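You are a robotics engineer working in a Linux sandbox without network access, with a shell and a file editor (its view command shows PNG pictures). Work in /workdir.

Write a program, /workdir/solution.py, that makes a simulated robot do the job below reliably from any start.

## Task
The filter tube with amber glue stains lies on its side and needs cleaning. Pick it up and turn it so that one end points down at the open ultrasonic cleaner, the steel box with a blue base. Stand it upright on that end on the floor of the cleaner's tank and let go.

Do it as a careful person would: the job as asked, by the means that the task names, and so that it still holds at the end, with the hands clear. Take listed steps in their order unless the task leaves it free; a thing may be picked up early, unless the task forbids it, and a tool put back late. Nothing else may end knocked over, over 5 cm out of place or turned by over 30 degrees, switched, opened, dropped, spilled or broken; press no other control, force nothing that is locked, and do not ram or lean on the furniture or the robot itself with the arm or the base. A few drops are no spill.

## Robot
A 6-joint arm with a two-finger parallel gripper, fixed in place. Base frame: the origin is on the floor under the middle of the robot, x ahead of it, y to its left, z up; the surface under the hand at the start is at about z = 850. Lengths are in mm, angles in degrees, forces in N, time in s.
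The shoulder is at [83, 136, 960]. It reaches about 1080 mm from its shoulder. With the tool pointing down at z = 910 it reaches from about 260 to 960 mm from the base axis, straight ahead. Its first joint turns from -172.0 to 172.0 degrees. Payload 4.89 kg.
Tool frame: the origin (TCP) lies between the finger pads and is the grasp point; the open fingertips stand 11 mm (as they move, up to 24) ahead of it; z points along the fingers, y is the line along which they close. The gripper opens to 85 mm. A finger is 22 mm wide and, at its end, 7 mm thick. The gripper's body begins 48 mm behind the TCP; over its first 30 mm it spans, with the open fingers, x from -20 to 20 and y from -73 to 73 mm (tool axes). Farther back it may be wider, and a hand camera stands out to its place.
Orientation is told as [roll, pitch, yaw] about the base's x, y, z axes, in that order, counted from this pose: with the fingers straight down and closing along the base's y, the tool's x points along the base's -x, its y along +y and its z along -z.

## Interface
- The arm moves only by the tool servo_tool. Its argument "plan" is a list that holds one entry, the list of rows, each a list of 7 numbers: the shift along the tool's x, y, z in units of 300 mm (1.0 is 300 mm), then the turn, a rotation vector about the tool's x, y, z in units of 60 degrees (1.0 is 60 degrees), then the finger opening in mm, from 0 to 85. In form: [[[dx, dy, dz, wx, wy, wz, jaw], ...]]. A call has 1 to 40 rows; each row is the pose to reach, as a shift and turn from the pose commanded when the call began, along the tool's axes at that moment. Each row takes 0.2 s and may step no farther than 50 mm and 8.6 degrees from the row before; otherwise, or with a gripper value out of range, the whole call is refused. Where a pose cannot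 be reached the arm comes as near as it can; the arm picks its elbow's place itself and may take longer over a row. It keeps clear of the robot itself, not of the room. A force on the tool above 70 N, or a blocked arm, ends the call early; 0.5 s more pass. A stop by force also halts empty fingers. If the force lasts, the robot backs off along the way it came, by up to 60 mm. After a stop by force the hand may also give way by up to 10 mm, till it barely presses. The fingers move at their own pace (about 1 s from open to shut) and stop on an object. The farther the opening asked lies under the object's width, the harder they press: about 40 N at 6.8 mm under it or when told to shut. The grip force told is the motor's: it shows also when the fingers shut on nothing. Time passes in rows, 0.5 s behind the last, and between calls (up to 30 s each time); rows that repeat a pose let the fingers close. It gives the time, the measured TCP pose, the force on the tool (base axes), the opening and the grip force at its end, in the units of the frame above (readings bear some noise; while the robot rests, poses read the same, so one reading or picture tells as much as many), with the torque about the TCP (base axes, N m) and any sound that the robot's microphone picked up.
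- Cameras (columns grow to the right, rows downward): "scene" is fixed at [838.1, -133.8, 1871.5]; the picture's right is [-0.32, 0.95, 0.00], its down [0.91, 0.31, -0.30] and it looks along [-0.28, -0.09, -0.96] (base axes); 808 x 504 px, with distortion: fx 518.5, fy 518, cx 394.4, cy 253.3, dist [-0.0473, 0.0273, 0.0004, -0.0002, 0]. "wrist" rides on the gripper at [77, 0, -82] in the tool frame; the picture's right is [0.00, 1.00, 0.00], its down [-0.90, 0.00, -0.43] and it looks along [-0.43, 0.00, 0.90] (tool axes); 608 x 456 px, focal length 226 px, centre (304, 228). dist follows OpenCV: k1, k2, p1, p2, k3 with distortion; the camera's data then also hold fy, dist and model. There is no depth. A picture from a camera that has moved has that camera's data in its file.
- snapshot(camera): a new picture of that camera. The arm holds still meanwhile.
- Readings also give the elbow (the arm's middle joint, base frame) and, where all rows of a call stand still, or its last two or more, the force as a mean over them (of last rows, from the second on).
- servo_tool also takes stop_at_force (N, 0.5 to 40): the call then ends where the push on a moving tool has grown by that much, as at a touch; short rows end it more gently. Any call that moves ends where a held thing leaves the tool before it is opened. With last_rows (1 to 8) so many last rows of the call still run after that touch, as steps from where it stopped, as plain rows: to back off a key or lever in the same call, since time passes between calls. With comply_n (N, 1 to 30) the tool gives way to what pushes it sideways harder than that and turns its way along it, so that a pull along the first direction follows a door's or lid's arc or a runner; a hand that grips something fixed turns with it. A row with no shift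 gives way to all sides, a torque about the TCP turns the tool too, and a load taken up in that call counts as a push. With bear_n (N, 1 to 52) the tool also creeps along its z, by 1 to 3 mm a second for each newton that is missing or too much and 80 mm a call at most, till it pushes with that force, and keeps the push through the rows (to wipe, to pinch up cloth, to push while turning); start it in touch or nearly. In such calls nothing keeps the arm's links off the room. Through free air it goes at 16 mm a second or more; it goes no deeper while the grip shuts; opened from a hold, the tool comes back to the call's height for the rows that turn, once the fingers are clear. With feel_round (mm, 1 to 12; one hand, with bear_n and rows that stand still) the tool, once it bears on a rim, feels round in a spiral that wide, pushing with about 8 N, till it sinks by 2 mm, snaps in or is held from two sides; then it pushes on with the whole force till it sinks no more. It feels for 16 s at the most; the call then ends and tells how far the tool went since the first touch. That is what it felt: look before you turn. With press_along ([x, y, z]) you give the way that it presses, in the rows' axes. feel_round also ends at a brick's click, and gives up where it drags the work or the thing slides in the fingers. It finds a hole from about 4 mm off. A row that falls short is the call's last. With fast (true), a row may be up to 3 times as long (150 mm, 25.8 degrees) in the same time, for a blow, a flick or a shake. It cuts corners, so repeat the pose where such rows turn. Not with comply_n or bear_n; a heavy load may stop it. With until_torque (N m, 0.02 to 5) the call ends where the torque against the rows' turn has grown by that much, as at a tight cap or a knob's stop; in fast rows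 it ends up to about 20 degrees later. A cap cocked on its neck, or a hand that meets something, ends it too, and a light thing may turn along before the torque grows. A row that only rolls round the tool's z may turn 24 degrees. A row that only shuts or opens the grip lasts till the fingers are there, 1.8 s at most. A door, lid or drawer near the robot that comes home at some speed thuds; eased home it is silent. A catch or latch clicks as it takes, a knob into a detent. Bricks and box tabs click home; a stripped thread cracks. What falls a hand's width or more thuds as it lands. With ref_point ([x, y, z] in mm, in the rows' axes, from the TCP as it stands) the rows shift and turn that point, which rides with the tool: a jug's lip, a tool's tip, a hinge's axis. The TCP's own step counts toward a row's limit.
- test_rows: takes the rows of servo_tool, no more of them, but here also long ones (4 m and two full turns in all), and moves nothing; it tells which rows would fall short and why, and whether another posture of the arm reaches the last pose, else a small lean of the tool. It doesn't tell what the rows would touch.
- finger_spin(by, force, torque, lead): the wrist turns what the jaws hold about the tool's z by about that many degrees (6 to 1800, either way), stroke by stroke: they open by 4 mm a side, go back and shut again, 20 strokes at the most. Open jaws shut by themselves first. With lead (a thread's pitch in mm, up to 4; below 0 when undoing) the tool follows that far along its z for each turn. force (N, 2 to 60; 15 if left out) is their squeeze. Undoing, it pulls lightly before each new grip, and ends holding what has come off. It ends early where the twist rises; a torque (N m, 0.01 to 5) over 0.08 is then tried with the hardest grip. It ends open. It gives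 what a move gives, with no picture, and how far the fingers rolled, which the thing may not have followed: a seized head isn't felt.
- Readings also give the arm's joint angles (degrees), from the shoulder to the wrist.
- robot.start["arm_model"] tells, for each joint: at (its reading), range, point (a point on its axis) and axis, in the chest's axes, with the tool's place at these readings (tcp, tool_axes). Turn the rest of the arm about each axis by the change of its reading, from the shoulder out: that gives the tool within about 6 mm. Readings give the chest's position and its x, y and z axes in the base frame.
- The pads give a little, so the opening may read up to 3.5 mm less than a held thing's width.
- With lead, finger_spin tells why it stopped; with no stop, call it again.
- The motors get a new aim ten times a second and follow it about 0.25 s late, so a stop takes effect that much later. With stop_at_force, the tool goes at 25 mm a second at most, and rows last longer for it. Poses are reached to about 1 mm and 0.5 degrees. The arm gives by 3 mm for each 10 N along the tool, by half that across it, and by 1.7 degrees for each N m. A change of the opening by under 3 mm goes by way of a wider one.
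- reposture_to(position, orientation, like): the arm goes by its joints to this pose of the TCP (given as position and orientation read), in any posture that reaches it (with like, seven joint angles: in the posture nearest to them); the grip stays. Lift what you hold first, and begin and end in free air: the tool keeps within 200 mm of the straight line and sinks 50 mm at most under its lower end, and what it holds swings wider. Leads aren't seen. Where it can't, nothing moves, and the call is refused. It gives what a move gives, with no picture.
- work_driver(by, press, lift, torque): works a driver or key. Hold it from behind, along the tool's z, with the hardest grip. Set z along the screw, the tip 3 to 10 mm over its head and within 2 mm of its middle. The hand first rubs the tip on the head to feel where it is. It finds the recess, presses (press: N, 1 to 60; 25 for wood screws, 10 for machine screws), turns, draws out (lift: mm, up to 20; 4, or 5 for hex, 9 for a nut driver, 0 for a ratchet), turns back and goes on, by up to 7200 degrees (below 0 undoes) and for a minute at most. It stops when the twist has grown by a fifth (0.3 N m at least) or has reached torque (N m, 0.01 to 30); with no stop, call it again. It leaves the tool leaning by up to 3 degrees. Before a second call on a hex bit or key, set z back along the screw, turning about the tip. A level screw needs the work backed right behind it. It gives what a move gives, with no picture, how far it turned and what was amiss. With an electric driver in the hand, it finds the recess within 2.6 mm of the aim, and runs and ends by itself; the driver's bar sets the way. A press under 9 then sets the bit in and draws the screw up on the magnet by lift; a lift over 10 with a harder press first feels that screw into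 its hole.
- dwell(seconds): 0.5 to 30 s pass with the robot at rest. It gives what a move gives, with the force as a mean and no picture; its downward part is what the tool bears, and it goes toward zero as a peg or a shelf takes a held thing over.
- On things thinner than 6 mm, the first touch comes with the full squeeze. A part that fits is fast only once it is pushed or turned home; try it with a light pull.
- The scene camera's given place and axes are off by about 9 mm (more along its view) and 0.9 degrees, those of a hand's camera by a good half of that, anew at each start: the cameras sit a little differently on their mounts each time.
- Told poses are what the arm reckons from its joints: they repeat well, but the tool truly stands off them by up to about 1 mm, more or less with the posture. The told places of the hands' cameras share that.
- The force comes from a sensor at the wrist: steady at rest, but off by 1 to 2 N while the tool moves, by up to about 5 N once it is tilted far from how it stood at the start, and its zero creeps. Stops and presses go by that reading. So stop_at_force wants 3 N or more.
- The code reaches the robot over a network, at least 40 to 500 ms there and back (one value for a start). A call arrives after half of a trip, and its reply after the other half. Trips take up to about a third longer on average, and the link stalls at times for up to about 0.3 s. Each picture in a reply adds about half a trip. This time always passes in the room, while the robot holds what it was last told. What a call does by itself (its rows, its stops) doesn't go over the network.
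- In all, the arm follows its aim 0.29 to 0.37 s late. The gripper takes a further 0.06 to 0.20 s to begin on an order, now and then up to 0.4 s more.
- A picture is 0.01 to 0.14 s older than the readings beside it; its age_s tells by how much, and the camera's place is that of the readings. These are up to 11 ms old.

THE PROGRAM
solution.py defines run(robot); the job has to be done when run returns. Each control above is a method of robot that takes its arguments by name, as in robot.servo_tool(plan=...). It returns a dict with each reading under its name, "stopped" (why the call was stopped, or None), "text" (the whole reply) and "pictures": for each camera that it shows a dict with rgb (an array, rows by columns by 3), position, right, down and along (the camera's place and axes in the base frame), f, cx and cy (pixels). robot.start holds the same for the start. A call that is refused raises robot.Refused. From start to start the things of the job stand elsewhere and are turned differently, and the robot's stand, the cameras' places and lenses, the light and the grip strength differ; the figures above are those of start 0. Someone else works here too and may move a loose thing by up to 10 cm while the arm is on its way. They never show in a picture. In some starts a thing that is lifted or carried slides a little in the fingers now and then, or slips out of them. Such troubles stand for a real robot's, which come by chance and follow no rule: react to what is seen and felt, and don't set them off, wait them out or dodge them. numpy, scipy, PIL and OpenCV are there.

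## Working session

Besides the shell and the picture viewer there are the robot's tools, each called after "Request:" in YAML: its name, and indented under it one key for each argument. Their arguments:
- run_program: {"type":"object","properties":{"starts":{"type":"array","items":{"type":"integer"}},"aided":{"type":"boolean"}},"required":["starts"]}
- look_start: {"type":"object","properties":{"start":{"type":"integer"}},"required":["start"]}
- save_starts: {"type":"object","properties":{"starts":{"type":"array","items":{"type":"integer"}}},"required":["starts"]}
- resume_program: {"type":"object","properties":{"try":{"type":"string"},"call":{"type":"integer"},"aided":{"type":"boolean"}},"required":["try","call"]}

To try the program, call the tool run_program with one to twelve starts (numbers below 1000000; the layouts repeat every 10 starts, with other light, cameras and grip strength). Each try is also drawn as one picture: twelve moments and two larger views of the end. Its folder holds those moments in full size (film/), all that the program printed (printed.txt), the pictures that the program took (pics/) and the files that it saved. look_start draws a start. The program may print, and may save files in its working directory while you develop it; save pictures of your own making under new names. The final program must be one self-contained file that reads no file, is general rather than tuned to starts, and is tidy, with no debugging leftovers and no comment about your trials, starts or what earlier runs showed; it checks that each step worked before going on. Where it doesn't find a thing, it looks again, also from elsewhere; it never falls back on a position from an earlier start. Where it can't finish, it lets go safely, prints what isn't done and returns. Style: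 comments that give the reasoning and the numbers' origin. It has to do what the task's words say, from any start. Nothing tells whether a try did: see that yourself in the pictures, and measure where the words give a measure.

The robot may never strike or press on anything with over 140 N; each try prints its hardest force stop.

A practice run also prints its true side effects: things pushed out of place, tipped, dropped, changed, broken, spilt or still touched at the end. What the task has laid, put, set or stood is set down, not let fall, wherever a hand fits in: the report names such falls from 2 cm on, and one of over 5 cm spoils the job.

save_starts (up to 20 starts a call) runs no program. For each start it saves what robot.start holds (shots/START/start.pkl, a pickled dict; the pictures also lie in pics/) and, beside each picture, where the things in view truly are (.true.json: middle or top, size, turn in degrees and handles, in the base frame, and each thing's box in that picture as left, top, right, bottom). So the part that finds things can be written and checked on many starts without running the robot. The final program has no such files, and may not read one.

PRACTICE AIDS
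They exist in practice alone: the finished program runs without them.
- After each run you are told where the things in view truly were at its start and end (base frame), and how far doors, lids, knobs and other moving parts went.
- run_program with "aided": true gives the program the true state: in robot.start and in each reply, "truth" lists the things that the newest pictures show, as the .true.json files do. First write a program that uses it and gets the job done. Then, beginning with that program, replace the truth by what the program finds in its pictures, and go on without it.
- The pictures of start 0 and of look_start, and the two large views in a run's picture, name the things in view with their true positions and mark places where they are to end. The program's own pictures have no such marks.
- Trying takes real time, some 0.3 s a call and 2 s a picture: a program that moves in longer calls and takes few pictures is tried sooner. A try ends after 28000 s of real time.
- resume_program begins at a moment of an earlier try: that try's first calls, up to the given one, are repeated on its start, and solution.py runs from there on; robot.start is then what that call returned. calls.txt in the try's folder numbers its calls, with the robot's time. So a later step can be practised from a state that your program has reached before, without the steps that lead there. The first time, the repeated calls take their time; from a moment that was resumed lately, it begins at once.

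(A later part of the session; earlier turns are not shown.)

```bash
cd /workdir && cat src/f_job.py
```

```text
# ---------------------------------------------------------------- moving

def reading(reply):
    turn = Rotation.from_euler("xyz", reply["orientation"], degrees=True).as_matrix()
    return Pose(np.array(reply["position"], float), turn @ np.diag([-1.0, 1.0, -1.0]))


class Hand:
    """Moves the tool and takes pictures. Rows count from the pose last commanded, kept as aim."""

    def __init__(self, robot):
        self.robot, self.reply = robot, robot.start
        self.aim, self.jaw = reading(robot.start), 85.0
        self.mount = np.zeros(6)

    @property
    def pose(self):
        return reading(self.reply)

    @property
    def holds(self):
        """The tube reads 28.5 mm; the pads may give by 3.5."""
        return self.jaw == 0 and 23 < self.reply["width"] < 33

    def follow(self, poses, **options):
        """Go through the poses; False if the robot stopped on the way."""
        for first in range(0, len(poses), 40):
            part = poses[first:first + 40]
            rows = [[*((p - self.aim.p) @ self.aim.R / 300).tolist(),
                     *(Rotation.from_matrix(self.aim.R.T @ R).as_rotvec(degrees=True) / 60).tolist(),
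                     self.jaw] for p, R in part]
            self.reply = self.robot.servo_tool(plan=[rows], **options)
            short = np.linalg.norm(self.pose.p - part[-1].p) > 12 or turn_between(self.pose.R, part[-1].R) > 4
            if self.reply["stopped"] or short:
                self.aim = self.pose
                return False
            self.aim = part[-1]
        return True

    def line(self, goal, step=25.0, touch=None):
        """Go straight to the goal, by step mm a row; with touch, only until that force is felt."""
        start = self.aim
        turn = Rotation.from_matrix(start.R.T @ goal.R).as_rotvec()
        rows = int(max(np.linalg.norm(goal.p - start.p) / step, np.degrees(np.linalg.norm(turn)) / 6)) + 1
        poses = [Pose(start.p + t * (goal.p - start.p), start.R @ Rotation.from_rotvec(t * turn).as_matrix())
                 for t in np.linspace(0, 1, rows + 1)[1:]]
        return self.follow(poses, stop_at_force=touch) if touch else self.follow(poses + [goal])

    def grip(self, jaw):
        self.jaw = float(jaw)
        self.follow([self.aim] * 2)

    def look(self, camera="wrist"):
        picture = self.robot.snapshot(camera=camera)["pictures"][camera]
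        if camera == "scene":
            return View(picture)
        view = View(picture, self.pose, self.reply["width"])
        view.correct(self.mount)
        return view


# ---------------------------------------------------------------- the job

STEREO = 45.0       # shift between the pictures of a height scan


class Job:
    def __init__(self, robot):
        self.hand, self.planner = Hand(robot), Planner(robot.start)
        self.bearing = heading(self.hand.aim.p - self.planner.arm.base)     # of the work place
        self.samples = []                   # the views on which the hand camera is calibrated
        self.turn = -80.0                   # each new survey is made from the other side
        self.cleaner = None
        self.cleaner_moved = False
        self.points = np.zeros((0, 3))      # edges of all things but the tube and the cleaner
        self.home = None                    # where the tube first lay
        self.ground = None                  # the points as they were then
        self.last_seen = None               # where it was last seen, or should have come to rest
        self.held = None                    # where it sits in the hand, in the tool frame
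        self.taken_at = None                # the pose in which it was taken

    # -- getting about

    def body(self):
        points = np.vstack(hand_points(self.hand.jaw if self.held is None else 2 * RADIUS))
        return points if self.held is None else np.vstack([points, tube_points(self.held)])

    def check(self, arrived):
        if self.held is not None and not self.hand.holds:
            tube, self.held = to_base(self.held, self.hand.pose), None
            ground = self.planner.room.height(tube.centre[None])[0]
            self.last_seen = Tube(np.r_[tube.centre[:2], ground + RADIUS], level(heading(tube.axis)))
            raise Setback("the tube slipped out of the fingers")
        if not arrived:
            raise Setback(f"the arm did not get where it should ({self.hand.reply['stopped']})")

    def travel(self, goal):
        path = self.planner.route(self.hand.aim, goal, self.body())
        if path is None:
            raise NoWay("there is no clear way for the arm")
        # Keep only as many of the postures as rows of at most 35 mm and 7 degrees need.
        poses = [self.planner.arm.posture(q)[0] for q in path]
        rows = [self.hand.aim]
        for pose, following in zip(poses, poses[1:]):
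            if np.linalg.norm(following.p - rows[-1].p) > 35 or turn_between(following.R, rows[-1].R) > 7:
                rows.append(pose)
        self.check(self.hand.follow(rows[1:] + [goal, goal]))

    def rise(self, height):
        """Go straight up to this height, or as near to it as the arm reaches."""
        start, lift = self.hand.aim, 0.0
        while start.p[2] + lift < height and self.planner.arm.joints(raised(start, lift + 10)) is not None:
            lift += 10
        if lift:
            self.check(self.hand.line(raised(start, lift)))

    def views_of(self, target, height, turn, lean, shifts=(np.zeros(3),)):
        views = []
        for pose in self.planner.lookout(target, height, turn, lean, shifts, self.body()):
            self.travel(pose)
            views.append(self.hand.look())
        return views

    def scan(self, target, height, turn, lean, more=()):
        """Views of the target, and the edge points that the first three of them give."""
        outward = heading(target - self.planner.arm.base)
        shifts = [np.zeros(3), -STEREO * level(outward), STEREO * level(outward + 90), *more]
        views = self.views_of(target, height, turn, lean, shifts)
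        # Near views improve the calibration; beyond nine views it no longer changes.
        if len(self.samples) < 9:
            self.samples += views[:1] + views[3:]
            self.hand.mount = calibrate(self.samples)
        for view in views:
            view.correct(self.hand.mount)
        points = edge_points(*views[:3])
        # The robot's own foot and shoulder show in some views.
        return views, points[~within(points, self.planner.arm.base, 250)]

    def remember(self, *clouds):
        points = np.vstack(clouds)
        self.points = points[~around_cleaner(points, self.cleaner)]
        self.planner.room = Room(self.points, self.cleaner)

    # -- looking

    def search(self, spot):
        """Yield the places that spot(view, middle, reach) finds: first in the scene camera's
        picture, then with the hand camera from ever farther round. The scene camera looks
        again each time, as the arm may have hidden the thing."""
        base = self.planner.arm.base
        yield from spot(self.hand.look("scene"), base, 1100)
        for turn in (0, -35, 35, -70, 70):
            target = (base + 650 * level(self.bearing + turn)) * (1, 1, 0) + BENCH * UP
            try:
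                view, = self.views_of(target, 520, 0, 15)
            except NoWay:
                continue
            yield from spot(view, target, 600)
            yield from spot(self.hand.look("scene"), base, 1100)

    def calibrate(self):
        """Look at one busy part of the bench from four sides, which fixes the camera's mount."""
        base, scene = self.planner.arm.base, self.hand.look("scene")
        spots = spot_tubes(scene, BENCH + RADIUS, base, 1100)[:1] + spot_cleaners(scene, base, 1100)[:1]
        toward = sum(unit(point - base) for _, point, _ in spots)
        target = (base + 560 * level(heading(toward))) * (1, 1, 0) + BENCH * UP
        self.samples = [self.views_of(target, 490, turn, lean)[0]
                        for turn, lean in ((-160, 10), (-80, 30), (0, 30), (80, 30))]
        self.hand.mount = calibrate(self.samples)

    def find_cleaner(self):
        def spot(view, middle, reach):
            # Other things' edges reach a score of 0.5, the cleaner's 0.6 to 1.
            return [find for find in spot_cleaners(view, middle, reach)[:2] if find[0] > 0.55]

        for (_, point, _), turn in zip(self.search(spot), itertools.cycle((0, 70, -70))):
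            views, points = self.scan(point, 320, turn, 20)
            _, point, yaw = spot_cleaners(views[0], point, 250)[0]
            cleaner, score = fit_cleaner(views, Cleaner(point, yaw))
            cleaner = turn_to_lid(cleaner, views[0].p, points) if score > 0.35 else None
            if cleaner is not None:
                self.cleaner, self.cleaner_moved = cleaner, False
                self.remember(points)
                return
        raise Setback("the cleaner was not found")

    def study(self, guess):
        """The tube's pose from close views of a place, or None if it is not there."""
        old, self.turn = self.points, -self.turn
        views, wide = self.scan(guess.centre, 450, self.turn, 12)
        self.remember(old[~within(old, guess.centre, 250)], wide)
        score, point, head = spot_tubes(views[0], guess.centre[2], guess.centre, 200)[0]
        if score > 0.5:
            guess = Tube(point, level(head))
        # Views from both sides of the tube give its height and its tilt.
        side = 100 * level(heading(guess.axis) + 90)
        views, close = self.scan(guess.centre, 250, 0, 20, (side, -side))
        fits = [fit_tube(views, fit_tube(views, g, 8, 8, 8, 10, 10)[0], 2, 2, 2, 3, 3)
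                for g in [guess] + guess_tubes(views[0], close, guess.centre)]
        fits = [(tube, score) for tube, score in fits
                if score > 0.45 and underside(tube) > BENCH - 10 and is_blotched(views[0], tube)]
        if not fits:
            return None
        tube = refine_tube(views, max(fits, key=lambda fit: fit[1])[0])
        if abs(tube.axis[2]) < 0.06:    # within the fit's error of lying flat
            tube = Tube(tube.centre, level(heading(tube.axis)))

        # The tube's own points are taken out of the map, and with them those of a wall that it
        # touches. Such a wall is put back from the map made while the tube lay elsewhere.
        low = within(self.points, tube.centre, 150) & (self.points[:, 2] < BENCH + 42)
        clouds = [self.points[~low & (off_axis(self.points, tube) > RADIUS + 10)],
                  close[off_axis(close, tube) > RADIUS + 5]]
        if self.ground is not None:
            clouds.append(self.ground[off_axis(self.ground, tube) <= RADIUS + 5])
        self.remember(*clouds)
        if self.home is None:
            self.home, self.ground = tube, self.points
        return tube

    def find_tube(self):
        def spot(view, middle, reach):
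            # The tube scores 0.6 to 0.8, but half that where it leans or lies by other stains.
            found = spot_tubes(view, BENCH + RADIUS, middle, reach)[:2]
            guesses = [Tube(point, level(head)) for score, point, head in found if score > 0.3]
            return guesses[:1] + [self.last_seen] * (self.last_seen is not None) + guesses[1:]

        tried = []
        for guess in self.search(spot):
            if all(np.linalg.norm(guess.centre - place) > 50 for place in tried):
                tried.append(guess.centre)
                tube = self.study(guess)
                if tube is not None:
                    return tube
        raise Setback("the tube was not found")

    def stands(self):
        """Whether the tube stands in the tank, seen from two sides."""
        side = 75 * level(heading(self.cleaner.centre - self.planner.arm.base) + 90)
        views = self.views_of(self.cleaner.centre, 260, 0, 15, (side, -side))
        return standing_tube(views, self.cleaner) is not None

    # -- handling

    def confirm(self, tube, aside, along):
        """Look whether the tube is still within so many mm (and degrees) of where it was.
        Gives its pose and the view."""
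        view = self.hand.look()
        seen, score = fit_tube([view], tube, aside / 2, along / 3, aside / 2)
        if score < 0.4 or max(np.linalg.norm(seen.centre - tube.centre), skew(seen.axis, tube.axis)) > aside:
            raise Setback("the tube is not where it was")
        return seen, view

    def pick(self, tube, grasp):
        """Take the tube and lift it off. Gives a view of it in the hand."""
        hand = self.hand
        self.travel(raised(grasp.pose, APPROACH))
        hand.grip(JAW)
        self.check(hand.line(raised(grasp.pose, HOVER), 5, touch=8))
        seen, _ = self.confirm(tube, 6, 6)
        grip = grasp.pose.p - tube.centre
        pose = Pose(grasp.pose.p + seen.centre - tube.centre
                    + (grip @ tube.axis) * (seen.axis - tube.axis), grasp.pose.R)
        self.check(hand.line(raised(pose, HOVER)))

        # Down to the tube's upper half, aside so as to roll it off a wall, and on down.
        self.planner.failed.append(grasp.pose)      # until it has worked
        hand.line(raised(pose, grasp.bite + SKIM), 3, touch=5)
        if grasp.step.any():
            hand.line(Pose(hand.aim.p + grasp.step, pose.R), 3, touch=6)
        if not hand.line(Pose(np.r_[hand.aim.p[:2], pose.p[2]], pose.R), 1.5, touch=4):
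            hand.line(raised(hand.aim, 1.5))
        if hand.pose.p[2] > pose.p[2] + grasp.bite - 3:
            raise Setback("the fingers did not get past the tube's middle")
        seen, _ = self.confirm(Tube(seen.centre + 0.5 * grasp.step, seen.axis), 25, 3)

        hand.grip(0)
        if not hand.holds:
            raise Setback("the fingers did not shut on the tube")
        # Shutting has centred the tube and turned it into line, but has left its height and tilt.
        held = to_tool(seen, hand.pose)
        held = Tube(held.centre * (1, 0, 1), unit(held.axis * (1, 0, 1)))
        seen, view = self.confirm(to_base(held, hand.pose), 8, 4)
        held = to_tool(seen, hand.pose)
        self.held = Tube(held.centre, held.axis * np.sign(held.axis @ grasp.held.axis))
        self.taken_at = hand.pose
        self.planner.failed.pop()
        self.check(hand.line(raised(hand.aim, HOVER), 8))
        return view

    def let_go(self, jaw, lift):
        """Open the fingers and draw them straight up, off the tube."""
        self.last_seen, self.held = to_base(self.held, self.hand.pose), None
        self.hand.grip(jaw)
        self.check(self.hand.line(raised(self.hand.aim, 45), 5, touch=8))
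        self.check(self.hand.line(raised(self.hand.aim, lift - 45)))

    def feel_down(self, pose, above, below):
        """Lower the held tube toward the pose; whether it touched within these bounds of it."""
        free = self.hand.line(raised(pose, above), 5, touch=6)
        self.check(True)
        touched = free and not self.hand.line(raised(pose, -below), 1.5, touch=4)
        self.check(True)
        return touched

    def track(self, gripped):
        """Look how the tube sits in the hand now. Gives the view."""
        view = self.hand.look()
        held, alike = follow_slide(*gripped, view)
        if alike < 0.7:     # a true match gives 0.9 and more
            raise Setback("the tube's pose in the hand is not clear")
        self.held = held
        return view

    def stand(self, gripped):
        """Carry the tube over the tank, turned upright, set it on the floor and let go."""
        self.rise(RIM + 60)
        self.track(gripped)
        heads = self.cleaner.yaw + np.arange(0, 360, 15)
        for _ in range(6):
            pose, gap = self.planner.place(self.held, self.cleaner, heads)
            if gap < 2:
                raise Setback("the hand would not clear the cleaner with the tube held like this")
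            heads = heading(pose.R[:, 2]) + np.array([0, -8, 8])
            self.travel(raised(pose, OVER))
            view = self.track(gripped)
            seen, score = fit_cleaner([view], self.cleaner, 2, 1)
            if score < 0.25 or np.linalg.norm(seen.centre - self.cleaner.centre) > 12:
                self.cleaner_moved = True
                raise Setback("the cleaner is not where it was")
            tube = to_base(self.held, pose)
            # It would topple from 14 degrees on (its width over its length).
            if skew(tube.axis, UP) < 3 and abs(tube.centre[2] - FLOOR - HALF) < 4:
                if self.feel_down(pose, 12, 10):
                    return self.let_go(RELEASE, OVER)
                self.check(self.hand.line(raised(pose, OVER), 10))
                self.track(gripped)
        raise Setback("the tube did not come down on the tank's floor")

    def lay_down(self):
        """Lay the held tube down where it can be taken anew, or else where it was taken."""
        self.rise(RIM + 60)
        pose = self.planner.lay_down(self.held, self.home, self.cleaner) or self.taken_at
        self.travel(raised(pose, APPROACH))
        self.feel_down(pose, 12, 10)
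        self.let_go(JAW, APPROACH)

    def clear_hand(self):
        """Put down what the hand holds, and take the open hand up, clear of everything."""
        if self.held is not None:
            self.lay_down()
        if self.hand.jaw < JAW:
            self.hand.grip(JAW)
        self.rise(RIM + 80)
        self.hand.grip(85)

    def attempt(self):
        """One go at the job from whatever state things are in; True when it is done."""
        self.clear_hand()
        if self.cleaner is None or self.cleaner_moved:
            self.planner.room = Room()
            self.rise(SKY)
            if not self.samples:
                self.calibrate()
            self.find_cleaner()
        if self.last_seen and around_cleaner(self.last_seen.centre, self.cleaner) and self.stands():
            return True
        tube = self.last_seen = self.find_tube()
        final = self.planner.final_grasp(tube, self.cleaner)
        grasp = final or self.planner.any_grasp(tube)
        if grasp is None:
            raise Setback("the fingers can't get at the tube where it lies")
        view = self.pick(tube, grasp)
        if final is None:
            return False        # the next go begins by laying it down in a better place
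        self.stand((view, self.held))
        self.clear_hand()
        if not self.stands():
            raise Setback("the tube did not stay upright")
        return True


def run(robot):
    job = Job(robot)
    for _ in range(9):
        try:
            if job.attempt():
                print("Done: the tube stands upright on the floor of the cleaner's tank.")
                return
        except (Setback, robot.Refused) as setback:
            print(f"Setback: {setback}.")
    try:
        job.clear_hand()
    except (Setback, robot.Refused) as setback:
        print(f"The hand could not be taken clear: {setback}.")
    print("Not done: the tube does not stand in the cleaner's tank.")
```

```bash
cd /workdir && cat dev/build.sh dev/lib.py dev/devtail.py; ls dev runs
```

```text
#!/bin/sh
# build.sh [dev|final] [extra]
cd /workdir
if [ "$1" = final ]; then cat src/*.py > solution.py; else cat src/*.py dev/devtail.py $2 > solution.py; fi
python -c "import ast;ast.parse(open('solution.py').read())"; wc -l solution.py
import glob,os,pickle,time,sys
exec(''.join(open(f).read() for f in sorted(glob.glob('/workdir/src/*.py'))))
from viz import show
np.set_printoptions(precision=2,suppress=True,linewidth=170)
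RUNS=['006_start%d'%i for i in (3,4,5,6,8,9,12)]+['005_start0','005_start1','005_start2']
def tr(s,n='used filter screen'):
    for x in s['truth'] or []:
        if x['name']==n: return x
def pose_of(r):
    return Pose(np.array(r['position'],float), Rotation.from_euler('xyz',r['orientation'],degrees=True).as_matrix()@np.diag([-1.,1,-1]))
def get(d,recal=False):
    S=pickle.load(open(f'/workdir/runs/{d}/shots.pkl','rb')); W={}
    for s in S:
        k=s['cam'][0]+':'+s['tag']
        while k in W: k+='+'
        W[k]=s
        s['v']=View(s['pic'],pose_of(s['last']),s['last']['width']) if k[0]=='w' else View(s['pic'])
    fn=f'/tmp/cal2_{d}.npy'
    if recal or not os.path.exists(fn):
        np.save(fn,calibrate([W[k]['v'] for k in W if k[0]=='w' and k[2:] in('start','c0','c1','s0','s1','s2','v4','s0v','s1u','s2u','v1','v2','v3','v3b')]))
    x=np.load(fn)
    for k,s in W.items():
        if k[0]=='w': s['v'].correct(x)
    return W,x
def true_tube(s):
    t=tr(s); return Tube(np.array(t['centre']),level(t['yaw']-90) if t['tilt']>45 else UP)
def shot(i):
    import json
    s=pickle.load(open(f'/workdir/shots/{i}/start.pkl','rb')); T={}
    for f in glob.glob(f'/workdir/shots/{i}/**/*.true.json',recursive=True):
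        j=json.load(open(f))
        for x in (j if isinstance(j,list) else j.get('things',j)): T[x['name']]=x
    return s,T
def picview(d,name,jaw=85,mount=None):
    import json
    j=json.load(open(f'/workdir/runs/{d}/pics/{name}.json')); j['rgb']=cv2.imread(f'/workdir/runs/{d}/pics/{name}.png')[...,::-1]
    if 'scene' in name: return View(j)
    s=pickle.load(open('/workdir/shots/0/start.pkl','rb')); v0=View(s['pictures']['wrist']); t0=pose_of(s); v=View(j)
    R=v.R@v0.R.T@t0.R; v=View(j,Pose(v.p-R@((v0.p-t0.p)@t0.R),R),jaw)
    if mount is not None: v.correct(mount)
    return v
def draw(v,tubes,zoom=1,box=None):
    im=cv2.resize(v.rgb,None,fx=zoom,fy=zoom,interpolation=cv2.INTER_CUBIC)
    for t,c in zip(tubes,[(255,0,255),(0,255,0),(0,255,255),(255,0,0)]*3):
        for p in v.pixels(outline(t.centre[None],t.axis[None],v.p,0))[0]: cv2.circle(im,tuple(((p+.5)*zoom).astype(int).tolist()),1,c,-1)
    if box:
        x,y=(v.pixels(tubes[0].centre)*zoom).astype(int); im=cv2.getRectSubPix(im,(box,box),(float(x),float(y)))
    return im
def calls(d):
    return pickle.load(open(f'/workdir/runs/{d}/calls.pkl','rb'))
def cview(C,i,mount=None):
    n,k,r=C[i]
    if k.get('camera')=='scene': return View(r['pictures']['scene'])
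    last=next(c[2] for c in C[i::-1] if 'position' in c[2] and c[0]!='snapshot')
    v=View(r['pictures']['wrist'],pose_of(last),last['width'])
    if mount is not None: v.correct(mount)
    return v
def wrists(C): return [i for i,c in enumerate(C) if c[0]=='snapshot' and c[1]['camera']=='wrist']
class Stop(Exception): pass
class Replay:
    Refused=type('Refused',(Exception,),{})
    def __init__(s,C,until): s.C=C; s.i=0; s.start=C[0][2]; s.until=until
    def __getattr__(s,n):
        def g(**k):
            s.i+=1
            if s.i>s.until or s.i>=len(s.C): raise Stop()
            if s.C[s.i][0]!=n: print('replay differs at',s.i); raise Stop()
            return s.C[s.i][2]
        return g
def replay(d,until):
    """job state of run d (with that run's own program) just after call `until`"""
    C=calls(d); r=Replay(C,until); job=Job(r)
    for _ in range(12):
        try:
            if job.attempt(): break
        except Setback as e: print('setback',r.i,e)
        except Stop: break
    return job,C
def hmap(job,c,half=200,zoom=2.5,lo=845,hi=1000,extra=()):
    xs=np.arange(-half,half,1/zoom); P=np.stack(np.meshgrid(c[0]+xs,c[1]-xs),-1).reshape(-1,2)
    h=job.planner.room.height(P).reshape(len(xs),-1)
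    im=cv2.applyColorMap(np.clip(np.sqrt(np.clip((h-lo)/(hi-lo),0,1))*255,0,255).astype(np.uint8),cv2.COLORMAP_TURBO)[...,::-1].copy()
    for pts,col in extra:
        for p in pts: cv2.circle(im,(int((p[0]-c[0]+half)*zoom),int((c[1]-p[1]+half)*zoom)),1,col,-1)
    return im
def mount_of(d):
    import re
    l=[x for x in open(f'/workdir/runs/{d}/log.txt') if 'calibrate ->' in x][-1]
    return np.array(re.search(r'\[(.*?)\]',l).group(1).split(),float)
def T(x,y,z,h,e=0): return Tube(np.array([x,y,z],float),level(h)*np.cos(np.radians(e))+UP*np.sin(np.radians(e)))
def offline(d):
    """a Job whose views_of hands out the run's stored wrist views; job.feed(first call index) sets where from"""
    C=calls(d); job=Job(Replay(C,0)); m=job.hand.mount=mount_of(d); job.samples=[None]*9; I=wrists(C); q=[]
    job.views_of=lambda target,height,turn,lean,shifts=(0,): [cview(C,q.pop(0),m) for _ in shifts]
    def feed(i): q[:]=[k for k in I if k>=i]
    job.feed=feed; job.C=C
    job.T={x['name']:x for c in C[:I[14]] for x in c[2].get('truth') or []}
    t=job.T['ultrasonic cleaner']; job.cleaner=Cleaner(np.r_[t['centre'][:2],RIM],t['yaw'])
    feed(I[4]); job.remember(job.scan(job.cleaner.centre,0,0,0)[1])
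    job.last_seen=job.study(true_tube(C[I[7]][2]))
    return job


# ======== dev only
import pickle as _pk, time as _t, traceback as _tb, builtins as _b
_LOG=[]
def _f(x):
    if isinstance(x,Pose): return 'P%s h%.0f l%.0f s%d'%(x.p.round(1),heading(x.R[:,2]),skew(x.R[:,2],UP),np.sign(x.R[2,0]))
    if isinstance(x,Tube): return 'T%s h%.1f e%.1f'%(x.centre.round(1),heading(x.axis),np.degrees(np.arcsin(np.clip(x.axis[2],-1,1))))
    if isinstance(x,Cleaner): return 'C%s %.1f'%(x.centre.round(1),x.yaw)
    if isinstance(x,(tuple,list)): return '('+', '.join(_f(y) for y in x[:5])+')'
    if isinstance(x,np.ndarray): return str(x.round(2)) if x.size<8 else 'arr%s'%(x.shape,)
    if isinstance(x,(float,np.floating)): return '%.2f'%x
    if isinstance(x,View): return 'view'
    return str(x)
def _wrap(ns,name):
    f=ns[name] if isinstance(ns,dict) else getattr(ns,name)
    def g(*a,**k):
        t=_t.process_time(); r=f(*a,**k); _LOG.append('  %s -> %s [%.1fs]'%(name,_f(r),_t.process_time()-t)); return r
    if isinstance(ns,dict): ns[name]=g
    else: setattr(ns,name,g)
for _n in 'calibrate spot_tubes spot_cleaners fit_tube fit_cleaner follow_slide turn_to_lid is_blotched guess_tubes edge_points standing_tube refine_tube'.split(): _wrap(globals(),_n)
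for _n in 'final_grasp any_grasp lay_down place route'.split(): _wrap(Planner,_n)
for _n in 'study feel_down'.split(): _wrap(Job,_n)
class _Rec:
    def __init__(s,r): s.r=r; s.start=r.start; s.Refused=r.Refused; s.calls=[('start',{},dict(r.start))]
    def __getattr__(s,n):
        def g(**k):
            try: l=getattr(s.r,n)(**k)
            except s.Refused as e: _LOG.append('REFUSED %s'%e); raise
            s.calls.append((n,k,dict(l)))
            if n=='snapshot':
                t=[x for x in l.get('truth') or [] if x['name']=='used filter screen']
                _LOG.append('%d snap %s %s'%(len(s.calls)-1,k['camera'],(t[0]['centre'],t[0]['yaw'],t[0]['tilt']) if t else ''))
            else:
                extra=[x for x in l['text'].split('\n') if not x.startswith(('clock','position','orient','ft_f','torque','width','grip_f','joint','elbow','chest','truth'))]
                _LOG.append('%d t%.1f n%d %s F%s T%s w%s q%s %s'%(len(s.calls)-1,l['clock'],len(k.get('plan',[[]])[0]),l['position'],l['ft_force'],l['torque'],l['width'],[int(q) for i,q in enumerate(l['joint angles']) if i!=2],' '.join(extra)[:160]))
            return l
        return g
def print(*a):
    _LOG.append('PRINT '+' '.join(map(str,a))); _b.print(*a)
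_run=run
def run(robot):
    r=_Rec(robot)
    try: _run(r)
    except Exception:
        _LOG.append(_tb.format_exc()); _b.print(_tb.format_exc()[-600:])
    finally:
        if not globals().get('_REPLAY'):
            open('log.txt','w').write('\n'.join(_LOG)); _pk.dump(r.calls,open('calls.pkl','wb'))
dev:
build.sh
data.py
devtail.py
e1.py
e2.py
e3.py
kin.py
lib.py
lib0.py
plan0.py
t1.py
t10.py
t11.py
t12.py
t13.py
t14.py
t15.py
t16.py
t17.py
t18.py
t19.py
t2.py
t20.py
t21.py
t22.py
t23.py
t24.py
t3.py
t4.py
t5.py
t6.py
t7.py
t8.py
t9.py
t_ba.py
t_ba2.py
t_cal.py
t_show.py
vis1.py
viz.py

runs:
002_start7
003_start7
004_start7
005_start0
005_start1
005_start2
006_start12
006_start3
006_start4
006_start5
006_start6
006_start8
006_start9
007_start1
008_start0
008_start1
008_start2
008_start3
009_start0
009_start1
009_start2
009_start4
010_start5
010_start6
010_start7
010_start8
010_start9
011_start12
011_start22
011_start6
```

```bash
cd /workdir && dev/build.sh dev
```

```text
1377 solution.py
```

Request:
run_program:
  starts: [10,11,32,13]
  aided: true

```text
start 10: the program ran to its end; ended at 137 s after 62 calls; force stops 0; side effects: none; picture: runs/012_start10/film.png
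truly, at the start (base frame, mm): used filter screen middle [561.0, -506.0, 868.0], turned 45.0 degrees; coil tester plug middle [493.0, -83.0, 950.0], turned 45.0 degrees; pulse counter plug middle [394.0, -182.0, 950.0], turned 45.0 degrees; cleaner lid middle [802.0, 36.0, 1132.0], turned to 105.0 degrees (shut 0.0, open 105.0); coil tester cord middle [529.0, -126.0, 865.0]; coil test key middle [686.0, -177.0, 900.0], slid to -0.0 (shut 0.0, open 2.0); coil tester middle [643.0, -191.0, 888.0], turned 45.0 degrees; encoder wheel crank middle [526.0, -314.0, 914.0], turned to 0.0 degrees (shut 0.0, open 360.0); counter zero key middle [450.0, -349.0, 912.0], slid to -0.0 (shut 0.0, open 2.0); pulse counter cord middle [394.0, -237.0, 867.0]; ultrasonic cleaner plug middle [727.0, 150.0, 950.0], turned 45.0 degrees; ultrasonic cleaner middle [851.0, -62.0, 947.0], turned 27.0 degrees; ultrasonic cleaner cord middle [734.0, 73.0, 865.0]; cleaner timer dial middle [850.0, -174.0, 892.0], turned to 0.0 degrees (shut 0.0, open 180.0)
truly, at the end (base frame, mm): used filter screen middle [852.0, -77.0, 1003.0], turned 113.0 degrees; cleaner lid middle [802.0, 36.0, 1132.0], turned to 105.0 degrees (shut 0.0, open 105.0); ultrasonic cleaner middle [851.0, -62.0, 947.0], turned 27.0 degrees; coil test key middle [686.0, -177.0, 900.0], slid to -0.0 (shut 0.0, open 2.0); cleaner timer dial middle [850.0, -174.0, 892.0], turned to 0.0 degrees (shut 0.0, open 180.0); coil tester middle [643.0, -191.0, 888.0], turned 45.0 degrees; coil tester plug middle [493.0, -83.0, 950.0], turned 45.0 degrees
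truly, parts that move: cleaner lid turns from 0 (shut) to 105 (open) degrees: 105 at the start, 105 to 105 on the way, 105 at the end; coil test key slides from 0 (shut) to 2 (open) mm: -0 at the start, -0 to -0 on the way, -0 at the end; encoder wheel crank turns from 0 (shut) to 360 (open) degrees: 0 at the start, 0 to 0 on the way, 0 at the end; counter zero key slides from 0 (shut) to 2 (open) mm: -0 at the start, -0 to -0 on the way, -0 at the end; cleaner timer dial turns from 0 (shut) to 180 (open) degrees: 0 at the start, 0 to 0 on the way, 0 at the end; nozzle case lid turns from 0 (shut) to 170 (open) degrees: -0 at the start, -0 to -0 on the way, -0 at the end; needle case lid turns from 0 (shut) to 170 (open) degrees: -0 at the start, -0 to -0 on the way, -0 at the end; nozzle case lid turns from 0 (shut) to 170 (open) degrees: -0 at the start, -0 to -0 on the way, -0 at the end
Done: the tube stands upright on the floor of the cleaner's tank.

start 11: the program ran to its end; ended at 118 s after 62 calls; force stops 0; side effects: none; picture: runs/012_start11/film.png
truly, at the start (base frame, mm): used filter screen middle [526.0, -542.0, 868.0], turned 45.0 degrees; pulse counter plug middle [359.0, -218.0, 950.0], turned 45.0 degrees; counter zero key middle [415.0, -384.0, 912.0], slid to -0.0 (shut 0.0, open 2.0); encoder wheel crank middle [490.0, -349.0, 914.0], turned to 0.0 degrees (shut 0.0, open 360.0); pulse counter cord middle [359.0, -272.0, 867.0]; coil tester plug middle [458.0, -119.0, 950.0], turned 45.0 degrees; coil tester cord middle [494.0, -161.0, 865.0]; used strainer disc middle [578.0, -468.0, 855.0], turned 45.0 degrees; coil tester middle [608.0, -226.0, 888.0], turned 45.0 degrees; steel parts tray middle [566.0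, -502.0, 859.0], turned 45.0 degrees; coil test key middle [650.0, -212.0, 900.0], slid to -0.0 (shut 0.0, open 2.0); wine-red-ring seal kit middle [176.0, -601.0, 859.0], turned 45.0 degrees
truly, at the end (base frame, mm): used filter screen middle [800.0, -87.0, 1003.0], turned -64.0 degrees; cleaner lid middle [889.0, -16.0, 1132.0], turned to 105.0 degrees (shut 0.0, open 105.0); ultrasonic cleaner middle [801.0, -83.0, 947.0], turned -53.0 degrees; coil test key middle [650.0, -212.0, 900.0], slid to -0.0 (shut 0.0, open 2.0); cleaner timer dial middle [691.0, -102.0, 892.0], turned to 0.0 degrees (shut 0.0, open 180.0); coil tester middle [608.0, -226.0, 888.0], turned 45.0 degrees; coil tester plug middle [458.0, -119.0, 950.0], turned 45.0 degrees; ultrasonic cleaner plug middle [692.0, 114.0, 950.0], turned 45.0 degrees; sponge middle [877.0, -269.0, 866.0]; wire basket middle [750.0, -382.0, 897.0], turned 45.0 degrees; encoder wheel crank middle [490.0, -349.0, 914.0], turned to 0.0 degrees (shut 0.0, open 360.0); coil tester cord middle [494.0, -161.0, 865.0]; ultrasonic cleaner cord middle [769.0, 60.0, 866.0]; filter housing cap middle [1008.0, -364.0, 965.0], turned 45.0 degrees; pulse counter plug middle [359.0, -218.0, 950.0], turned 45.0 degrees; parts brush middle [997.0, -149.0, 867.0], turned 37.0 degrees
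truly, parts that move: counter zero key slides from 0 (shut) to 2 (open) mm: -0 at the start, -0 to -0 on the way, -0 at the end; encoder wheel crank turns from 0 (shut) to 360 (open) degrees: 0 at the start, 0 to 0 on the way, 0 at the end; coil test key slides from 0 (shut) to 2 (open) mm: -0 at the start, -0 to -0 on the way, -0 at the end; cleaner lid turns from 0 (shut) to 105 (open) degrees: 105 at the start, 105 to 105 on the way, 105 at the end; cleaner start key slides from 0 (shut) to 2 (open) mm: -0 at the start, -0 to -0 on the way, -0 at the end; cleaner timer dial turns from 0 (shut) to 180 (open) degrees: 0 at the start, 0 to 0 on the way, 0 at the end; nozzle case lid turns from 0 (shut) to 170 (open) degrees: -0 at the start, -0 to -0 on the way, -0 at the end; needle case lid turns from 0 (shut) to 170 (open) degrees: -0 at the start, -0 to -0 on the way, -0 at the end
Done: the tube stands upright on the floor of the cleaner's tank.

start 32: the program ran to its end; ended at 125 s after 62 calls; force stops 0; side effects: none; picture: runs/012_start32/film.png
truly, at the start (base frame, mm): used filter screen middle [805.0, -561.0, 868.0], turned 90.0 degrees; cleaner lid middle [556.0, -72.0, 1132.0], turned to 105.0 degrees (shut 0.0, open 105.0); coil tester plug middle [458.0, -310.0, 950.0], turned 90.0 degrees; coil test key middle [660.0, -240.0, 900.0], slid to -0.0 (shut 0.0, open 2.0); pulse counter plug middle [458.0, -450.0, 950.0], turned 90.0 degrees; coil tester cord middle [514.0, -315.0, 865.0]; ultrasonic cleaner plug middle [458.0, 20.0, 950.0], turned 90.0 degrees; coil tester middle [640.0, -280.0, 888.0], turned 90.0 degrees; ultrasonic cleaner cord middle [522.0, -43.0, 867.0]; ultrasonic cleaner middle [620.0,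 18.0, 947.0], turned 145.0 degrees; encoder wheel crank middle [644.0, -450.0, 914.0], turned to 0.0 degrees (shut 0.0, open 360.0); pulse counter cord middle [497.0, -488.0, 867.0]; counter zero key middle [615.0, -528.0, 912.0], slid to -0.0 (shut 0.0, open 2.0)
truly, at the end (base frame, mm): used filter screen middle [613.0, 9.0, 1003.0], turned 134.0 degrees; cleaner lid middle [556.0, -72.0, 1132.0], turned to 105.0 degrees (shut 0.0, open 105.0); ultrasonic cleaner plug middle [458.0, 20.0, 950.0], turned 90.0 degrees; ultrasonic cleaner middle [620.0, 18.0, 947.0], turned 145.0 degrees; ultrasonic cleaner cord middle [522.0, -43.0, 867.0]; coil tester plug middle [458.0, -310.0, 950.0], turned 90.0 degrees; coil test key middle [660.0, -240.0, 900.0], slid to -0.0 (shut 0.0, open 2.0)
truly, parts that move: cleaner lid turns from 0 (shut) to 105 (open) degrees: 105 at the start, 105 to 105 on the way, 105 at the end; coil test key slides from 0 (shut) to 2 (open) mm: -0 at the start, -0 to -0 on the way, -0 at the end; encoder wheel crank turns from 0 (shut) to 360 (open) degrees: 0 at the start, 0 to 0 on the way, 0 at the end; counter zero key slides from 0 (shut) to 2 (open) mm: -0 at the start, -0 to -0 on the way, -0 at the end; nozzle case lid turns from 0 (shut) to 170 (open) degrees: -0 at the start, -0 to -0 on the way, -0 at the end; gauge plunger slides from 0 (shut) to 25 (open) mm: -0 at the start, -0 to -0 on the way, -0 at the end; nozzle case lid turns from 0 (shut) to 170 (open) degrees: -0 at the start, -0 to -0 on the way, -0 at the end; needle case lid turns from 0 (shut) to 170 (open) degrees: -0 at the start, -0 to -0 on the way, -0 at the end
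Done: the tube stands upright on the floor of the cleaner's tank.

start 13: the program ran to its end; ended at 137 s after 62 calls; force stops 0; side effects: none; picture: runs/012_start13/film.png
truly, at the start (base frame, mm): used filter screen middle [455.0, -542.0, 868.0], turned 45.0 degrees; coil tester plug middle [387.0, -119.0, 950.0], turned 45.0 degrees; coil test key middle [580.0, -212.0, 900.0], slid to -0.0 (shut 0.0, open 2.0); encoder wheel crank middle [420.0, -349.0, 914.0], turned to 0.0 degrees (shut 0.0, open 360.0); coil tester middle [537.0, -226.0, 888.0], turned 45.0 degrees; pulse counter plug middle [288.0, -218.0, 950.0], turned 45.0 degrees; coil tester cord middle [423.0, -161.0, 865.0]; counter zero key middle [344.0, -384.0, 912.0], slid to -0.0 (shut 0.0, open 2.0); cleaner lid middle [709.0, 48.0, 1132.0], turned to 105.0 degrees (shut 0.0, open 105.0); wire basket middle [679.0, -382.0, 897.0], turned 45.0 degrees; pulse counter cord middle [288.0, -272.0, 867.0]; used strainer disc middle [508.0, -468.0, 855.0], turned 45.0 degrees; steel parts tray middle [495.0, -502.0, 859.0], turned 45.0 degrees; sponge middle [806.0, -269.0, 866.0]; ultrasonic cleaner middle [788.0, -30.0, 947.0], turned 46.0 degrees; cleaner timer dial middle [822.0, -136.0, 892.0], turned to 0.0 degrees (shut 0.0, open 180.0)
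truly, at the end (base frame, mm): used filter screen middle [786.0, -29.0, 1003.0], turned 147.0 degrees; cleaner lid middle [709.0, 48.0, 1132.0], turned to 105.0 degrees (shut 0.0, open 105.0); ultrasonic cleaner middle [788.0, -30.0, 947.0], turned 46.0 degrees; cleaner timer dial middle [822.0, -136.0, 892.0], turned to 0.0 degrees (shut 0.0, open 180.0); coil test key middle [580.0, -212.0, 900.0], slid to -0.0 (shut 0.0, open 2.0); ultrasonic cleaner plug middle [621.0, 115.0, 950.0], turned 45.0 degrees; air pump knob middle [1050.0, -251.0, 1042.0], slid to -0.0 (shut 0.0, open 60.0)
truly, parts that move: coil test key slides from 0 (shut) to 2 (open) mm: -0 at the start, -0 to -0 on the way, -0 at the end; encoder wheel crank turns from 0 (shut) to 360 (open) degrees: 0 at the start, 0 to 0 on the way, 0 at the end; counter zero key slides from 0 (shut) to 2 (open) mm: -0 at the start, -0 to -0 on the way, -0 at the end; cleaner lid turns from 0 (shut) to 105 (open) degrees: 105 at the start, 105 to 105 on the way, 105 at the end; cleaner timer dial turns from 0 (shut) to 180 (open) degrees: 0 at the start, 0 to 0 on the way, 0 at the end; nozzle case lid turns from 0 (shut) to 170 (open) degrees: -0 at the start, -0 to -0 on the way, -0 at the end; needle case lid turns from 0 (shut) to 170 (open) degrees: -0 at the start, -0 to -0 on the way, -0 at the end; nozzle case lid turns from 0 (shut) to 170 (open) degrees: -0 at the start, -0 to -0 on the way, -0 at the end
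Done: the tube stands upright on the floor of the cleaner's tank.
```

```bash
cd /workdir && grep -v 'route ->' runs/012_start10/log.txt | cut -c1-200 | tail -60
```

```text
35 t67.5 n8 [531.0, -382.9, 1011.7] F[-0.6, 0.8, -1.0] T[-0.13, -0.12, -0.03] w85.1 q[-55, 8, 107, 133, 80, 150] 
36 snap wrist ([561.0, -506.0, 868.0], 45.0, 90)
  calibrate -> [-0.35 -0.16 14.48 -0.72 -0.3   0.03] [0.8s]
  edge_points -> arr(4605, 3) [0.7s]
  guess_tubes -> (T[ 566.1 -510.3  866.2] h-44.3 e0.6, T[ 591.1 -455.7  852.3] h-146.9 e11.6) [0.0s]
  fit_tube -> (T[ 560.5 -506.3  868.3] h134.6 e-0.8, 0.75) [0.2s]
  fit_tube -> (T[ 560.3 -506.2  868.3] h134.6 e-0.7, 0.75) [0.2s]
  fit_tube -> (T[ 560.6 -506.4  868.2] h-45.4 e0.9, 0.75) [0.2s]
  fit_tube -> (T[ 560.3 -506.2  868.3] h-45.4 e0.7, 0.75) [0.2s]
  fit_tube -> (T[ 572.4 -455.2  860.6] h-135.4 e19.4, 0.35) [0.2s]
  fit_tube -> (T[ 572.6 -455.   861.2] h-135.8 e19.2, 0.36) [0.2s]
  is_blotched -> True [0.0s]
  is_blotched -> True [0.0s]
  fit_tube -> (T[ 560.4 -506.3  868.3] h-45.4 e0.0, 0.75) [0.2s]
  refine_tube -> T[ 560.4 -506.3  868.3] h-45.4 e0.0 [0.2s]
  study -> T[ 560.4 -506.3  868.3] h-45.4 e0.0 [4.9s]
  place -> (P[ 837.   -67.3 1045. ] h27 l62 s-1, 1.25) [0.2s]
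  place -> (P[ 837.   -67.3 1045. ] h27 l66 s-1, 1.25) [0.2s]
  place -> (P[ 847.7  -62.  1049. ] h27 l66 s-1, 3.80) [0.2s]
  place -> (P[ 837.   -67.3 1045. ] h27 l62 s1, 1.25) [0.1s]
  place -> (P[ 837.   -67.3 1045. ] h27 l66 s1, 1.25) [0.1s]
  place -> (P[ 828.3  -58.3 1049. ] h42 l66 s1, 3.80) [0.1s]
  final_grasp -> (10.90, P[ 592.7 -539.   881.6] h135 l24 s1, T[36.6  0.  30.8] h0.0 e24.0, 13.00, [7.83 7.73 0.  ]) [1.0s]
37 t78.7 n28 [593.0, -539.2, 962.2] F[0.8, -0.3, 2.2] T[-0.04, -0.01, 0.02] w85.1 q[-54, 59, 24, 59, 93, -8] 
38 t80.6 n2 [593.0, -539.2, 962.1] F[1.0, -0.6, 1.8] T[0.01, 0.04, 0.02] w39.9 q[-54, 59, 24, 59, 93, -8] mean force: [0.82, -0.36, 2.03]
39 t83.4 n9 [592.6, -539.1, 921.7] F[0.7, -0.3, 2.2] T[-0.05, -0.01, 0.02] w39.9 q[-54, 58, 31, 66, 93, -8] 
40 snap wrist ([561.0, -506.0, 868.0], 45.0, 90)
  fit_tube -> (T[ 561.3 -505.9  868.3] h-45.6 e0.0, 0.80) [0.1s]
41 t85.3 n2 [592.7, -539.1, 921.8] F[0.6, -0.1, 2.3] T[-0.07, -0.03, 0.02] w39.9 q[-54, 58, 31, 66, 93, -8] 
42 t87.9 n8 [593.6, -538.9, 899.0] F[0.1, -0.4, 1.8] T[-0.01, -0.07, -0.01] w39.9 q[-54, 58, 34, 69, 93, -8] 
43 t89.7 n4 [601.3, -531.2, 899.2] F[0.1, -0.7, 1.6] T[0.0, -0.06, -0.02] w39.9 q[-53, 58, 34, 69, 93, -7] 
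44 t93.1 n12 [601.3, -531.0, 881.6] F[0.7, -0.4, 1.7] T[-0.02, 0.01, 0.01] w39.9 q[-53, 59, 36, 71, 93, -7] 
45 snap wrist ([564.0, -503.0, 868.0], 48.0, 90)
  fit_tube -> (T[ 563.5 -503.2  868.3] h-42.1 e0.0, 0.86) [0.1s]
46 t95.3 n2 [601.3, -531.0, 881.9] F[0.5, 0.0, 2.1] T[-0.08, -0.01, 0.04] w28.9 q[-53, 59, 36, 71, 93, -7] mean force: [0.65, -0.21, 2.11]
47 snap wrist ([569.0, -497.0, 868.0], 44.0, 90)
  fit_tube -> (T[ 568.5 -497.3  868.3] h-46.3 e0.0, 0.93) [0.1s]
48 t98.2 n7 [601.6, -531.4, 921.5] F[0.3, -0.1, 1.1] T[-0.06, -0.05, -0.01] w28.9 q[-53, 58, 31, 66, 93, -7] 
49 t100.1 n4 [601.6, -531.2, 991.3] F[0.4, -0.5, 1.4] T[-0.01, -0.05, -0.01] w28.9 q[-53, 61, 15, 53, 93, -7] 
50 snap wrist ([569.0, -498.0, 978.0], 44.0, 90)
  follow_slide -> (T[37.6  0.6 31.3] h1.0 e24.0, 1.00) [0.4s]
  place -> (P[ 839.1  -79.6 1050.1] h12 l66 s-1, 4.61) [0.2s]
51 t107.1 n25 [838.8, -80.0, 1174.7] F[0.7, 2.2, -1.1] T[-0.1, -0.01, -0.31] w28.9 q[-25, 21, 93, 176, 56, -18] 
52 snap wrist ([852.0, -77.0, 1128.0], 113.0, 180)
  follow_slide -> (T[37.4  1.3 31.4] h1.0 e23.8, 0.93) [0.4s]
  fit_cleaner -> (C[ 850.6  -63.8 1044. ] 26.4, 0.58) [0.0s]
53 t113.5 n23 [838.9, -79.2, 1062.0] F[0.8, 2.3, -1.4] T[-0.09, -0.06, -0.3] w28.9 q[-25, 30, 100, 191, 56, -18] 
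54 t116.9 n15 [838.6, -79.3, 1049.6] F[0.7, 2.3, -0.3] T[-0.08, -0.12, -0.32] w28.9 q[-25, 31, 100, 192, 56, -18] stopped in row 13: the force on the tool changed by as much as was asked; the commande
  feel_down -> True [0.0s]
55 t118.8 n2 [838.6, -79.3, 1049.6] F[0.7, 2.6, -1.4] T[-0.1, -0.11, -0.36] w52.1 q[-25, 31, 100, 192, 56, -18] mean force: [0.52, 2.39, -1.1]
56 t121.7 n10 [839.0, -79.6, 1094.5] F[0.2, 2.3, -1.7] T[-0.07, -0.16, -0.33] w52.1 q[-25, 27, 99, 187, 56, -18] 
57 t123.8 n5 [839.0, -79.5, 1174.5] F[0.3, 2.5, -1.5] T[-0.09, -0.15, -0.37] w52.1 q[-25, 21, 93, 176, 56, -18] 
58 t125.8 n2 [839.0, -79.5, 1174.5] F[0.3, 2.7, -1.5] T[-0.1, -0.15, -0.4] w84.7 q[-25, 21, 93, 176, 56, -18] mean force: [0.27, 2.49, -1.52]
59 t133.3 n32 [772.6, -8.6, 1284.7] F[0.2, 0.4, -0.5] T[-0.03, 0.02, -0.03] w84.7 q[-14, 25, 42, 80, 82, 150] 
60 snap wrist ([852.0, -77.0, 1003.0], 113.0, 180)
61 t135.9 n6 [761.0, -158.2, 1286.1] F[0.1, 0.7, -0.2] T[-0.09, 0.01, -0.05] w84.7 q[-26, 27, 37, 76, 80, 138] 
62 snap wrist ([852.0, -77.0, 1003.0], 113.0, 180)
  fit_tube -> (T[ 851.3  -78.6 1003. ] h0.0 e90.0, 0.48) [0.1s]
  standing_tube -> T[ 851.3  -78.6 1003. ] h0.0 e90.0 [0.2s]
PRINT Done: the tube stands upright on the floor of the cleaner's tank.
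```

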